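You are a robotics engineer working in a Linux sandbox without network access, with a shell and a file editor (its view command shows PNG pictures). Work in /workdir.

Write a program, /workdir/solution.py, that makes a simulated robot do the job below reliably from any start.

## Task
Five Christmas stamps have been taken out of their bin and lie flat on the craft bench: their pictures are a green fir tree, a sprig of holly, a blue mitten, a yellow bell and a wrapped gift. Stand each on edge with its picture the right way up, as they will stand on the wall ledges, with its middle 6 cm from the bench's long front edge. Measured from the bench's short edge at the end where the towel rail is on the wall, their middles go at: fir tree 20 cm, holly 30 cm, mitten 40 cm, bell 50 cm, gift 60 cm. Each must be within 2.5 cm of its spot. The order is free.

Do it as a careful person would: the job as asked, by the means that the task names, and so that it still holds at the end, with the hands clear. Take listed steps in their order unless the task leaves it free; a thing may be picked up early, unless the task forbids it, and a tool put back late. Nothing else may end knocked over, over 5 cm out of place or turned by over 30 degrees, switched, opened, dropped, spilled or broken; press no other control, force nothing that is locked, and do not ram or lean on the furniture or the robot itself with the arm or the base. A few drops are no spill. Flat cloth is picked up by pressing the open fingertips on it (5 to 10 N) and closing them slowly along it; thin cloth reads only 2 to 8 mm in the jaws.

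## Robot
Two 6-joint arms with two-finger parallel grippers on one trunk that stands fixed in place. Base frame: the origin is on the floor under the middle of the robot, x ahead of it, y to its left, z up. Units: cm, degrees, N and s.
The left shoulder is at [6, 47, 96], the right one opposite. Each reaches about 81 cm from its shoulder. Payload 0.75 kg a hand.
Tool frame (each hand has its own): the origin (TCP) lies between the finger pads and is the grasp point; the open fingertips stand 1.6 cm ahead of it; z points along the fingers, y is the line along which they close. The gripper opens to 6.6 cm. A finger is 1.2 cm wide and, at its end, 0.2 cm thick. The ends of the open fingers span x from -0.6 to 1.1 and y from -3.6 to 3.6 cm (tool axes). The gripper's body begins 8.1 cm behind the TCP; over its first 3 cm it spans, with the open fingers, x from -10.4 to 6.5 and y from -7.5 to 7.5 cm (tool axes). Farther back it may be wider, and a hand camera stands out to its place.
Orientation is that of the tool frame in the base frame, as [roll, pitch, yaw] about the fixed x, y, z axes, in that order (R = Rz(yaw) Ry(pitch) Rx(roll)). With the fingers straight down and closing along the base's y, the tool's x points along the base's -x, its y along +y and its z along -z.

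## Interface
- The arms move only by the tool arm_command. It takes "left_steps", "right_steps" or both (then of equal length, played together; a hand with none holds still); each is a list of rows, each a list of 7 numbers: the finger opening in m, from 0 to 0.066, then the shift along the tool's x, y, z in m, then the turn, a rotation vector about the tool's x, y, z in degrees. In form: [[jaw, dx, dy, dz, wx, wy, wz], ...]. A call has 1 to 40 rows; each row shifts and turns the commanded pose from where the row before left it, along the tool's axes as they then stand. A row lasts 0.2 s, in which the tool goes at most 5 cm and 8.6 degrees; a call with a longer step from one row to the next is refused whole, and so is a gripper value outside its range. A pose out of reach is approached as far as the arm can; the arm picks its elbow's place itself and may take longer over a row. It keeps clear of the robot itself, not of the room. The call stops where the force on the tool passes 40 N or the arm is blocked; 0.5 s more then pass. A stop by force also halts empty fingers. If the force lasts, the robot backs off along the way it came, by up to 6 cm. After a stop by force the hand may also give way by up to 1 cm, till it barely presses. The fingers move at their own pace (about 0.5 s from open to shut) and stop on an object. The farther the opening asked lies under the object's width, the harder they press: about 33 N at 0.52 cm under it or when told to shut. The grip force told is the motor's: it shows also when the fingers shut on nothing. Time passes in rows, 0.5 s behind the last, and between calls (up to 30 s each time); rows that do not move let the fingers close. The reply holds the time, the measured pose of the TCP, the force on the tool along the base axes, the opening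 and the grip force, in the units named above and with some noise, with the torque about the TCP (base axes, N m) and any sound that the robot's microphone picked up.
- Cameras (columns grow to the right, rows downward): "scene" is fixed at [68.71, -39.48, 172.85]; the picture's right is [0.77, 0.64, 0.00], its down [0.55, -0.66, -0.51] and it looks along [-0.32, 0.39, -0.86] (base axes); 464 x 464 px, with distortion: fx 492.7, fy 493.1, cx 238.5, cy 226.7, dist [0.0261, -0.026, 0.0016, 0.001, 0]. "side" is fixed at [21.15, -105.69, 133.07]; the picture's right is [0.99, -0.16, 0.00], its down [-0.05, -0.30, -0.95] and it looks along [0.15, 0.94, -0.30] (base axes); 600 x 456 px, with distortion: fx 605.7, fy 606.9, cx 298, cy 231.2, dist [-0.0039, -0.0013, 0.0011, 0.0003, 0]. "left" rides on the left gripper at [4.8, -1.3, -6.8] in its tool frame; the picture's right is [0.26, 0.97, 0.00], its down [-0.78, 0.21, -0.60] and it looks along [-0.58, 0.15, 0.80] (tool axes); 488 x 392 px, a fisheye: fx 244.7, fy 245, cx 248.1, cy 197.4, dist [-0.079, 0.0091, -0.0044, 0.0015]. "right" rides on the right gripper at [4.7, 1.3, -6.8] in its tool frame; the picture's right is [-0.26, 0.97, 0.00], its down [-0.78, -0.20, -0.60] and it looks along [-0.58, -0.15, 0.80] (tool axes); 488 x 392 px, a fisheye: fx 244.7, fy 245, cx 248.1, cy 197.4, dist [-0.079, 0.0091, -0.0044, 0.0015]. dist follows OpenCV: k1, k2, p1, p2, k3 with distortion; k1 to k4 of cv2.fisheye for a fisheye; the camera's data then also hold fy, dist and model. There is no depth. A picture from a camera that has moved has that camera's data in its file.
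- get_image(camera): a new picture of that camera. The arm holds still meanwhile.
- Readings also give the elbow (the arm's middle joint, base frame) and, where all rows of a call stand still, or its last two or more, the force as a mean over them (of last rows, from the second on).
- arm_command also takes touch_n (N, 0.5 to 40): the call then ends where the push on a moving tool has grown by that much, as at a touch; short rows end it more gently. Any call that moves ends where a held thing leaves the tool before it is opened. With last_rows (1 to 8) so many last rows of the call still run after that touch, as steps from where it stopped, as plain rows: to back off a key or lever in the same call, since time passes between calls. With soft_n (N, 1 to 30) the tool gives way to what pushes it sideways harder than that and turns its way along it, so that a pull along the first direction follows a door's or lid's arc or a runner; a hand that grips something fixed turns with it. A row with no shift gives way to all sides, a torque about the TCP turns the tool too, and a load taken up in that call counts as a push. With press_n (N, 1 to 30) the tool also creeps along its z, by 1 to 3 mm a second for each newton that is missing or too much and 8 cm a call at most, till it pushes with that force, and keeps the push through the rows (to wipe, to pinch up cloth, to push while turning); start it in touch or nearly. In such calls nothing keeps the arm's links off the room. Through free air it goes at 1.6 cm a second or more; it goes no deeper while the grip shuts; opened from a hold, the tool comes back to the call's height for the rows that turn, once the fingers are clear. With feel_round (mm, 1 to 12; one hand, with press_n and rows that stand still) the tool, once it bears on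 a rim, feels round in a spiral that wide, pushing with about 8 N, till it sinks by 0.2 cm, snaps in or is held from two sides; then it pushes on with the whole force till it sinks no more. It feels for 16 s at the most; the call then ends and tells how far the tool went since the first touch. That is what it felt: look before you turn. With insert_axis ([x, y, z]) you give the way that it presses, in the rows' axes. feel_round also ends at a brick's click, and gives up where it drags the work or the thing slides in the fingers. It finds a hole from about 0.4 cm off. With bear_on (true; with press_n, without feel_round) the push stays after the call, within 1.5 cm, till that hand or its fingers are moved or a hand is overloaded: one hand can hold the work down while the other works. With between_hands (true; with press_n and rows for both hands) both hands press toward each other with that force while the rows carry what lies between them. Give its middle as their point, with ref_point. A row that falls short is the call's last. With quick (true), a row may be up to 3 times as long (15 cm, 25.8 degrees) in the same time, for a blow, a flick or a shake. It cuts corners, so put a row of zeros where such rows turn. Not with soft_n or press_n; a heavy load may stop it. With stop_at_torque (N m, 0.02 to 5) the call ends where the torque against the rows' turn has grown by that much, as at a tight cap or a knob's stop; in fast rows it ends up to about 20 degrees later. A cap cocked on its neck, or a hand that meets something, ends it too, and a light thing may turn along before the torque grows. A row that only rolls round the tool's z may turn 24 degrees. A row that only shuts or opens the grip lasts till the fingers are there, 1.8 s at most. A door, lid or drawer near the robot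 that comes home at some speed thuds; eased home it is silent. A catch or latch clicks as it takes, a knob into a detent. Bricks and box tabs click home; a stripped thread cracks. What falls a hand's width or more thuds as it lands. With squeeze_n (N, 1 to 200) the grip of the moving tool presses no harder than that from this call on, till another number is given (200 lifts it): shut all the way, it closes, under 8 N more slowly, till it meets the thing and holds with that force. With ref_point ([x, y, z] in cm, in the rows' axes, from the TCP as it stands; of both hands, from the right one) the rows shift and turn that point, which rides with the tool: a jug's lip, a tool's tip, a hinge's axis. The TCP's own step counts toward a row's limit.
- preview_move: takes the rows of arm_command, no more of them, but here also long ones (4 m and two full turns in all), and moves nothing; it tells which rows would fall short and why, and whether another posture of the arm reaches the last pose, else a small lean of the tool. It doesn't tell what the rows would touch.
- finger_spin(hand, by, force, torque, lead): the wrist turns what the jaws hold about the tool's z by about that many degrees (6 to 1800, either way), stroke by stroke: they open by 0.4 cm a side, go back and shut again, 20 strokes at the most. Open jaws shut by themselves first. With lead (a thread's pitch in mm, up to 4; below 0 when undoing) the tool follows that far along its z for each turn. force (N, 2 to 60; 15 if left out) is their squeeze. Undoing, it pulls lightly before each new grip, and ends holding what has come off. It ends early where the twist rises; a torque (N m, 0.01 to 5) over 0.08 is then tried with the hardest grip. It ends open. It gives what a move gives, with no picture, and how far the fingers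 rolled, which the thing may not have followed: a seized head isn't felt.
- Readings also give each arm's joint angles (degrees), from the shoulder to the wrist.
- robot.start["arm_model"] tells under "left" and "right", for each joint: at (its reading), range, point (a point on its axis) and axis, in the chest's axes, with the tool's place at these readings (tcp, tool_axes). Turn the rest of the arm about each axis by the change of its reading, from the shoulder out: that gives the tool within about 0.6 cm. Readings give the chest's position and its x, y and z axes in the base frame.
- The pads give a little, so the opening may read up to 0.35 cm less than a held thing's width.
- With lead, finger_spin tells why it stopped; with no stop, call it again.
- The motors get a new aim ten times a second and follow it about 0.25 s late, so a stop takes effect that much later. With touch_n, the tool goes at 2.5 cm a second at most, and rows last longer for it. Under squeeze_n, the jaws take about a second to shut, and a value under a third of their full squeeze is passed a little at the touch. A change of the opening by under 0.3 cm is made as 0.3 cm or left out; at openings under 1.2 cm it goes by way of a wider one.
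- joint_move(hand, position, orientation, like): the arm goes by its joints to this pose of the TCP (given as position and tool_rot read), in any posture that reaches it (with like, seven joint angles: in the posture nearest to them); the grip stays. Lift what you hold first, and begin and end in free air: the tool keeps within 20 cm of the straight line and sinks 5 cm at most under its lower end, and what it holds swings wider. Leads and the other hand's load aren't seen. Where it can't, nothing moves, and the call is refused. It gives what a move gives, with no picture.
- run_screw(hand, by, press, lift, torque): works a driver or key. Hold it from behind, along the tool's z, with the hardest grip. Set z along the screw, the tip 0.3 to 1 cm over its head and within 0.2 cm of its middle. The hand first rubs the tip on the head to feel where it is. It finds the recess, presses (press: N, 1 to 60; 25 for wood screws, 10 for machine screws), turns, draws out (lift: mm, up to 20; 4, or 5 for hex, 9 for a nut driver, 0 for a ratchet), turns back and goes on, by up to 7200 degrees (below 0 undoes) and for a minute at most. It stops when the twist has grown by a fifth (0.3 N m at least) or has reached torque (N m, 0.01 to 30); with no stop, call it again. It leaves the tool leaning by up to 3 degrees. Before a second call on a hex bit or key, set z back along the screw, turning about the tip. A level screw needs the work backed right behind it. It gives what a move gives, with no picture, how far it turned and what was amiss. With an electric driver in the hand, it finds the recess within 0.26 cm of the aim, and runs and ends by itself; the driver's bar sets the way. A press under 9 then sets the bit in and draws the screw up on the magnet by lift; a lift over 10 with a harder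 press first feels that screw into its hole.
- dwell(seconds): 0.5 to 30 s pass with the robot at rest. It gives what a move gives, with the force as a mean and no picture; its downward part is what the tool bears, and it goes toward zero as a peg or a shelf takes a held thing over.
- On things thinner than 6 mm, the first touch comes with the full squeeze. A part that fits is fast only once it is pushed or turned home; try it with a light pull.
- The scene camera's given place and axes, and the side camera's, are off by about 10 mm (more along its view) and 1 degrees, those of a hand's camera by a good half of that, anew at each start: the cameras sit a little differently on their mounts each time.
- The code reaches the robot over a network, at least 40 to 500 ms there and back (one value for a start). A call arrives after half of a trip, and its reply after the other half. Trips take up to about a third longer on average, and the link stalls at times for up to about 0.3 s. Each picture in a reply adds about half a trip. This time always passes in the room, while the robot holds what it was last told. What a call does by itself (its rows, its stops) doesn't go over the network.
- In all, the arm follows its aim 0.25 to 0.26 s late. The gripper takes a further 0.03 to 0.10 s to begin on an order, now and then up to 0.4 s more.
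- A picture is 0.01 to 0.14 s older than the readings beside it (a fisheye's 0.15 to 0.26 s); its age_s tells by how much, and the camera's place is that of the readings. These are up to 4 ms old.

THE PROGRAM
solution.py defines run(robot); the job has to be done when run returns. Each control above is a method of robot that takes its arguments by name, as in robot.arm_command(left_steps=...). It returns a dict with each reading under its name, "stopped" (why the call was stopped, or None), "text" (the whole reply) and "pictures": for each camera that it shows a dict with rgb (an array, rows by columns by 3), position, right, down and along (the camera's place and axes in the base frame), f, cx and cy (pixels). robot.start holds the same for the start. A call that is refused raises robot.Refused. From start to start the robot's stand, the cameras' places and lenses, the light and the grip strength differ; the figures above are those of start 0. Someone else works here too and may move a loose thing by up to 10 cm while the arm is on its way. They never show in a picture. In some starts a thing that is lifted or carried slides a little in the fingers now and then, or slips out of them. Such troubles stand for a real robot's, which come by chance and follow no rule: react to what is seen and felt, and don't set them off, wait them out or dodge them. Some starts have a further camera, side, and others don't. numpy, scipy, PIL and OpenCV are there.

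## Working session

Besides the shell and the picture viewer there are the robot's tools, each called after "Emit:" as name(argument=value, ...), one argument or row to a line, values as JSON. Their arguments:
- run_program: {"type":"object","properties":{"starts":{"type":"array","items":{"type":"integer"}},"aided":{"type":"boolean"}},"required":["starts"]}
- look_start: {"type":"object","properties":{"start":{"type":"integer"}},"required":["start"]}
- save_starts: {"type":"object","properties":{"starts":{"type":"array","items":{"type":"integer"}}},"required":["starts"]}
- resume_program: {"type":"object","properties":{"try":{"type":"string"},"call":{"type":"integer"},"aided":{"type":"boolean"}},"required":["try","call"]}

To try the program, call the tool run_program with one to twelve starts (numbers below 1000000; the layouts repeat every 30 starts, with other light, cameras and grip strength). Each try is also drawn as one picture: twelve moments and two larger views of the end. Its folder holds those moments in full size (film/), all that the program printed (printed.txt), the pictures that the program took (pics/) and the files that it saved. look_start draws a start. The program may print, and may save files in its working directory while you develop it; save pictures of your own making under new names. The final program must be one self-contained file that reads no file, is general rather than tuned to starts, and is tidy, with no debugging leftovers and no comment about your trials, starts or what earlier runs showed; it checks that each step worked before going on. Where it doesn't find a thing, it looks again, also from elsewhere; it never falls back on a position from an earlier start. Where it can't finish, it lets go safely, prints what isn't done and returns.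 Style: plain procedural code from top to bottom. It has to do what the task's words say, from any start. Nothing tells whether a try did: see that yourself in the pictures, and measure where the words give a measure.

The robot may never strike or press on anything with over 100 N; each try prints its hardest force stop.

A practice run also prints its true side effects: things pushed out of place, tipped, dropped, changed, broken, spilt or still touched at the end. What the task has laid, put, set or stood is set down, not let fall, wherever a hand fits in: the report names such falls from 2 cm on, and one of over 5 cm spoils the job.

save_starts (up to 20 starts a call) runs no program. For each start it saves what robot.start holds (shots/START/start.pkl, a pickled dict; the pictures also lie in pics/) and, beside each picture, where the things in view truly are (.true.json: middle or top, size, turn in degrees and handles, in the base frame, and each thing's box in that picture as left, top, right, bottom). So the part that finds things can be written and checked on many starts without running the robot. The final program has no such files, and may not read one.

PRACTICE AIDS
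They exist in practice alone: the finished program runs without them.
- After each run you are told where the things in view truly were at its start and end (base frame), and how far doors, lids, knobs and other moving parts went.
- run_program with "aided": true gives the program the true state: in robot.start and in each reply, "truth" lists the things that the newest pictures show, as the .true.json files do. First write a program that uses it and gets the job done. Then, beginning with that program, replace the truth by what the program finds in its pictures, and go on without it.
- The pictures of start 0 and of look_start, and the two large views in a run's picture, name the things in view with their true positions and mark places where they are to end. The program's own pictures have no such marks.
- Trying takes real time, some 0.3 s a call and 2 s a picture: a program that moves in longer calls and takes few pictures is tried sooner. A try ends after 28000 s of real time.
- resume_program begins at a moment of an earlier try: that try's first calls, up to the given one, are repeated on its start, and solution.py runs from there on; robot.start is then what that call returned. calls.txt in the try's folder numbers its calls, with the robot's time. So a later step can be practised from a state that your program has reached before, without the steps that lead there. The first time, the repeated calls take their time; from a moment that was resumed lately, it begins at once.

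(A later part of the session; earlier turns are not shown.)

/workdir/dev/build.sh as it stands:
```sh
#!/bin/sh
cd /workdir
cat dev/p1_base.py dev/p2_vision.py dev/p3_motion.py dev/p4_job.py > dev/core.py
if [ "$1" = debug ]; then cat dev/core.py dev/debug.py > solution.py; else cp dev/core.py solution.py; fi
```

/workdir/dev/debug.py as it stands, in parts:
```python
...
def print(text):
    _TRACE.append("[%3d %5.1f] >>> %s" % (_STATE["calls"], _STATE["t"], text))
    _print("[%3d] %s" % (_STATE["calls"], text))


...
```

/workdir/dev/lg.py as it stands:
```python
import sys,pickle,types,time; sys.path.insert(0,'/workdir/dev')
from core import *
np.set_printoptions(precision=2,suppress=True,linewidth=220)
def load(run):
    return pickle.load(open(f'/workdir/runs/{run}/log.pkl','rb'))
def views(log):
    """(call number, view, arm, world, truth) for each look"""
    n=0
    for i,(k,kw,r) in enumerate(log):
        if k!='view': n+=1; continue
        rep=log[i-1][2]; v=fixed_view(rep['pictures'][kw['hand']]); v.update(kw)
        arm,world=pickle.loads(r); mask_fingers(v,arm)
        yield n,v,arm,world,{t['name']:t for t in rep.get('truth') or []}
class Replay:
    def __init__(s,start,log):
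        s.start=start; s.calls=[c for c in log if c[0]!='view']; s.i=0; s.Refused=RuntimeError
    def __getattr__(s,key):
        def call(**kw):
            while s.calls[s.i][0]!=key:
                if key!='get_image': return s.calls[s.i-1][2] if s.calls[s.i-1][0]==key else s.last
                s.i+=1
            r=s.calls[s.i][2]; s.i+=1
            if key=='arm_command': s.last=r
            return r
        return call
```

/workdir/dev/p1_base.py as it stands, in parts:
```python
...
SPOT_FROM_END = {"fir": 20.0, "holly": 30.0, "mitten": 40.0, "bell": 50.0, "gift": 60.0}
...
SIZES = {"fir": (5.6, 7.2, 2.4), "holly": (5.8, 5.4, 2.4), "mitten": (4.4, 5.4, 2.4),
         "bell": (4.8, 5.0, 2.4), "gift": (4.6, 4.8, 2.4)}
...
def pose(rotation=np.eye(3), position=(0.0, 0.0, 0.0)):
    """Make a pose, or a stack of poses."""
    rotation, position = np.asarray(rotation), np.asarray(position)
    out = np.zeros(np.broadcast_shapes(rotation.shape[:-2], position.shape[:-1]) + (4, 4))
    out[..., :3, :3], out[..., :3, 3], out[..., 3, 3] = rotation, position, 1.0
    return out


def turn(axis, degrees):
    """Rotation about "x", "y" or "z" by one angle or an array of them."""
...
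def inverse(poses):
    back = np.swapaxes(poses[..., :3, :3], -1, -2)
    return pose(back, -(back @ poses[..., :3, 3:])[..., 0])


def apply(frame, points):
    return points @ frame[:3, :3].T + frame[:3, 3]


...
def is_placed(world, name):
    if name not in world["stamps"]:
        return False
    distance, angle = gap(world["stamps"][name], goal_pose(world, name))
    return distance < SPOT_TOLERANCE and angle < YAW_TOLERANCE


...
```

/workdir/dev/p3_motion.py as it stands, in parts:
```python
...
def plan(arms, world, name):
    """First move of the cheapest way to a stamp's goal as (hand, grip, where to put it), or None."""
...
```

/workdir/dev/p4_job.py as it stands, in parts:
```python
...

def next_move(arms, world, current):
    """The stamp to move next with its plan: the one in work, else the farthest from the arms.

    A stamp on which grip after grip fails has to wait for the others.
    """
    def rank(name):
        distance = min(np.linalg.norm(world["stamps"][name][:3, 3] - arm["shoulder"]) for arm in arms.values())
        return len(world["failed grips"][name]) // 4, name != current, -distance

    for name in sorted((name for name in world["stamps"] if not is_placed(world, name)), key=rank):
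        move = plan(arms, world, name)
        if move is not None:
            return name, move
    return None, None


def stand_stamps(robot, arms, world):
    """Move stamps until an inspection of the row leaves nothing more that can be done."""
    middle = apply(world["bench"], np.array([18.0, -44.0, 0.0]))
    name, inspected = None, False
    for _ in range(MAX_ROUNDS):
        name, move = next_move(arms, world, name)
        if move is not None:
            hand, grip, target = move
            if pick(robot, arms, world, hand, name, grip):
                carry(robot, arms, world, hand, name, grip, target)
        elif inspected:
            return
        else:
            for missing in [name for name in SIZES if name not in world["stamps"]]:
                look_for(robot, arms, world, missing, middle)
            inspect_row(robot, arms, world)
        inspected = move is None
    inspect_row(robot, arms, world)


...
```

```bash
cd /workdir/dev; paste o1.txt o2.txt
```

```text
far 0 True bR1 bR3 fL4 fL3 hL2 hL9 mR3 mR7 gR1 gR3	mid 0 True mR3 mR2 hL1 hL3 bR4 bR3 fL3 fL3 gR1 gR3
far 1 True fL3 fL2 bR2 bR2 hL8 mR6 gR2	mid 1 True mR3 hL3 bR2 bR2 fL3 fL2 gR2
far 2 True fL4 fL3 bR2 bR2 hL2 hL9 mR6 gR3	mid 2 True mR3 hL2 hL3 bR2 bR2 fL4 fL3 gR3
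far 3 True hL2 hL3 fR3 fL3 bR2 mR6 gR3	mid 3 True mR2 hL2 hL3 bR4 fR3 fL3 gR3
far 4 True bL3 bL3 mR2 mR7 fL2 gR3 hL8	mid 4 True mR1 mR3 hL2 bL1 bR3 fL4 gR3
far 5 True fL4 fL2 bR1 bR3 hL3 hL9 mR6 gR3	mid 5 True mR2 hL1 hL3 bR2 bR3 fL3 fL2 gR3
far 6 True fR4 fL3 hL5 hL9 bR2 bR2 mR6 gR3	mid 6 True mR2 hL2 hL3 bR2 bR2 fR4 fL3 gR3
far 7 True bR3 bR3 fL3 fL2 mR2 mR8 hL8 gR3	mid 7 True mR2 mR3 hL3 bR2 bR3 fL3 fL2 gR3
far 8 True fR4 fL3 hL5 hL10 bR2 mR6 gR3	mid 8 True mR2 hL2 hL3 bR4 fR4 fL3 gR3
far 9 True fR4 fL3 bR2 bR3 hL3 hL9 mR6 gR3	mid 9 True mR2 hL1 hL3 bR2 bR3 fL6 fL3 gR3
far 10 True bR2 bR3 fL3 fL2 mR2 mR8 hL8 gR3	mid 10 True mR1 mR3 hL2 bR2 bR3 fL3 fL2 gR3
far 11 True bR2 bR2 fL3 fL2 mR6 hL8 gR3	mid 11 True mR3 hL3 bR2 bR3 fL4 fL2 gR3
far 12 True fR4 fL3 hL4 hL9 bR1 bR3 mR6 gR3	mid 12 True mR2 hL1 hL3 bR2 bR2 fL6 fL3 gR3
far 13 True bR1 bL3 fL3 fL2 mR6 hL8 gR2	mid 13 True mR3 hL2 bR2 bR3 fL2 fL2 gR2
far 14 True fL3 fL3 bR1 bR3 hL3 hL9 mR6 gR3	mid 14 True mR2 hL1 hL3 bR2 bR2 fL7 fL3 gR3
far 15 True bR4 bR3 mR2 mR7 fL3 fL2 gR1 gR3 hL8	mid 15 True mR2 mR3 hL3 bR2 bR3 fL3 fL2 gR1 gR3
far 16 True bL4 bR3 mR2 mR7 fL3 fL2 gR2 gR3 hL2 hL9	mid 16 True mR2 mR3 hL1 hL3 bL4 bR3 fL3 fL2 gR2 gR3
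far 17 True fL4 fL3 bR2 bR2 hL3 hL9 mR6 gR3	mid 17 True mR3 hL2 hL3 bR2 bR2 fL3 fL3 gR3
far 18 True bL4 bR3 fL4 fL2 mR2 mR7 hL3 hL8 gR3	mid 18 True mR2 mR3 hL2 hL3 bL2 bR3 fL2 fL3 gR3
far 19 True bR2 bR2 fL3 fL2 mR2 mR7 hL8 gR3	mid 19 True mR1 mR3 hL3 bR2 bR3 fL4 fL2 gR3
far 20 True fR4 fL3 hL3 hL9 bR1 bR2 mR6 gR3	mid 20 True mR2 hL2 hL3 bR2 bR2 fL6 fL3 gR3
far 21 True bR4 bR3 fL3 fL2 mR2 mR7 gR3 hL8	mid 21 True mR2 mR3 hL3 bR2 bR3 fL3 fL2 gR3
far 22 True fR4 fL3 hL3 hL9 bR1 bR2 mR6 gR3	mid 22 True mR2 hL1 hL3 bR2 bR2 fL7 fL3 gR3
far 23 True fL3 fL2 bR1 bR3 hL8 mR6 gR3	mid 23 True mR2 hL3 bR2 bR2 fL6 fL2 gR3
far 24 True fR4 fL3 bR1 bR3 hL3 hL9 mR6 gR3	mid 24 True mR2 hL1 hL3 bR2 bR2 fL7 fL3 gR3
far 25 True fR4 fL3 hL3 hL9 bR2 bR2 mR6 gR3	mid 25 True mR2 hL2 hL3 bR2 bR2 fL6 fL3 gR3
far 26 True fR4 fL3 hL2 hL9 bR2 bR2 mR6 gR3	mid 26 True mR2 hL2 hL3 bR2 bR2 fL7 fL3 gR3
far 27 True bL2 bR3 mR2 mR7 fL3 fL2 hL8 hL8 gR3	mid 27 True mR2 mR3 hL1 hL3 bL2 bR3 fL2 fL2 gR3
far 28 True fL4 fL3 hL2 hL9 bR2 bR2 mR6 gR3	mid 28 True mR2 hL2 hL3 bR2 bR2 fL4 fL3 gR3
far 29 True fL4 fL2 bR2 bR2 hL2 hL9 mR6 gR3	mid 29 True mR3 hL1 hL3 bR2 bR3 fL6 fL2 gR3
[  1.    8.   23.7 251.3]	[  1.    8.    2.5 248.9]
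```

```bash
cd /workdir/dev; python - <<'E'
def sub(f,a,b):
    s=open(f).read(); assert s.count(a)==1,(f,a,s.count(a)); open(f,'w').write(s.replace(a,b))
s=open('p4_job.py').read()
i=s.index('def next_move'); j=s.index('def stand_stamps')
s=s[:i]+'''def next_move(arms, world, current):
    """The stamp to move next with its plan; one on which grip after grip fails has to wait.

    The row is filled from its middle outward, so that little is carried over standing stamps.
    """
    def rank(name):
        return len(world["failed grips"][name]) // 4, name != current, abs(SPOT_FROM_END[name] - 39)

    for name in sorted((name for name in world["stamps"] if not is_placed(world, name)), key=rank):
        move = plan(arms, world, name)
        if move is not None:
            return name, move
    return None, None


'''+s[j:]
open('p4_job.py','w').write(s)
E
cd ..; sh dev/build.sh debug; cd dev; cat > t_moved.py <<'E'
from lg import *
import os
for run in sorted(os.listdir('/workdir/runs')):
    if not run.startswith(('005','006','011','012')): continue
    start,log=load(run); cur={}; first={}; w=0; out=[]
    for t in start['truth']: cur[t['name']]=t
    held=None
    c={n:np.array(cur[n+' stamp']['centre']) for n in SIZES}
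    d=c['holly'][:2]-c['gift'][:2]; yaw=np.degrees(np.arctan2(d[1],d[0]))-90+0.35
    R=turn('z',yaw); B=pose(R,c['fir']-R@(19.6,-32.8,1.2))
    gripped=0
    for n,(k,kw,r) in enumerate([c for c in log if c[0]!='view'],1):
        if min(r['left_gripper_width'],r['right_gripper_width'])<6.3: gripped=n
        for t in r.get('truth') or []:
            nm=t['name']
            if nm in cur:
                dd=np.linalg.norm(np.subtract(t.get('centre',0),cur[nm].get('centre',0)))
                if dd>1.5 and cur[nm].get('seen',0)>gripped-1*(gripped==0):
                    out.append('%d %s %s->%s %.1f'%(n,nm,apply(inverse(B),np.array(cur[nm]['centre'])).round(1),apply(inverse(B),np.array(t['centre'])).round(1),dd))
            cur[nm]=dict(t,seen=n)
    print(run,'x %.0f'%B[0,3],out)
E
python t_moved.py
```

```text
Traceback (most recent call last):
  File "/workdir/dev/t_moved.py", line 13, in <module>
    if min(r['left_gripper_width'],r['right_gripper_width'])<6.3: gripped=n
           ~^^^^^^^^^^^^^^^^^^^^^^
KeyError: 'left_gripper_width'
```

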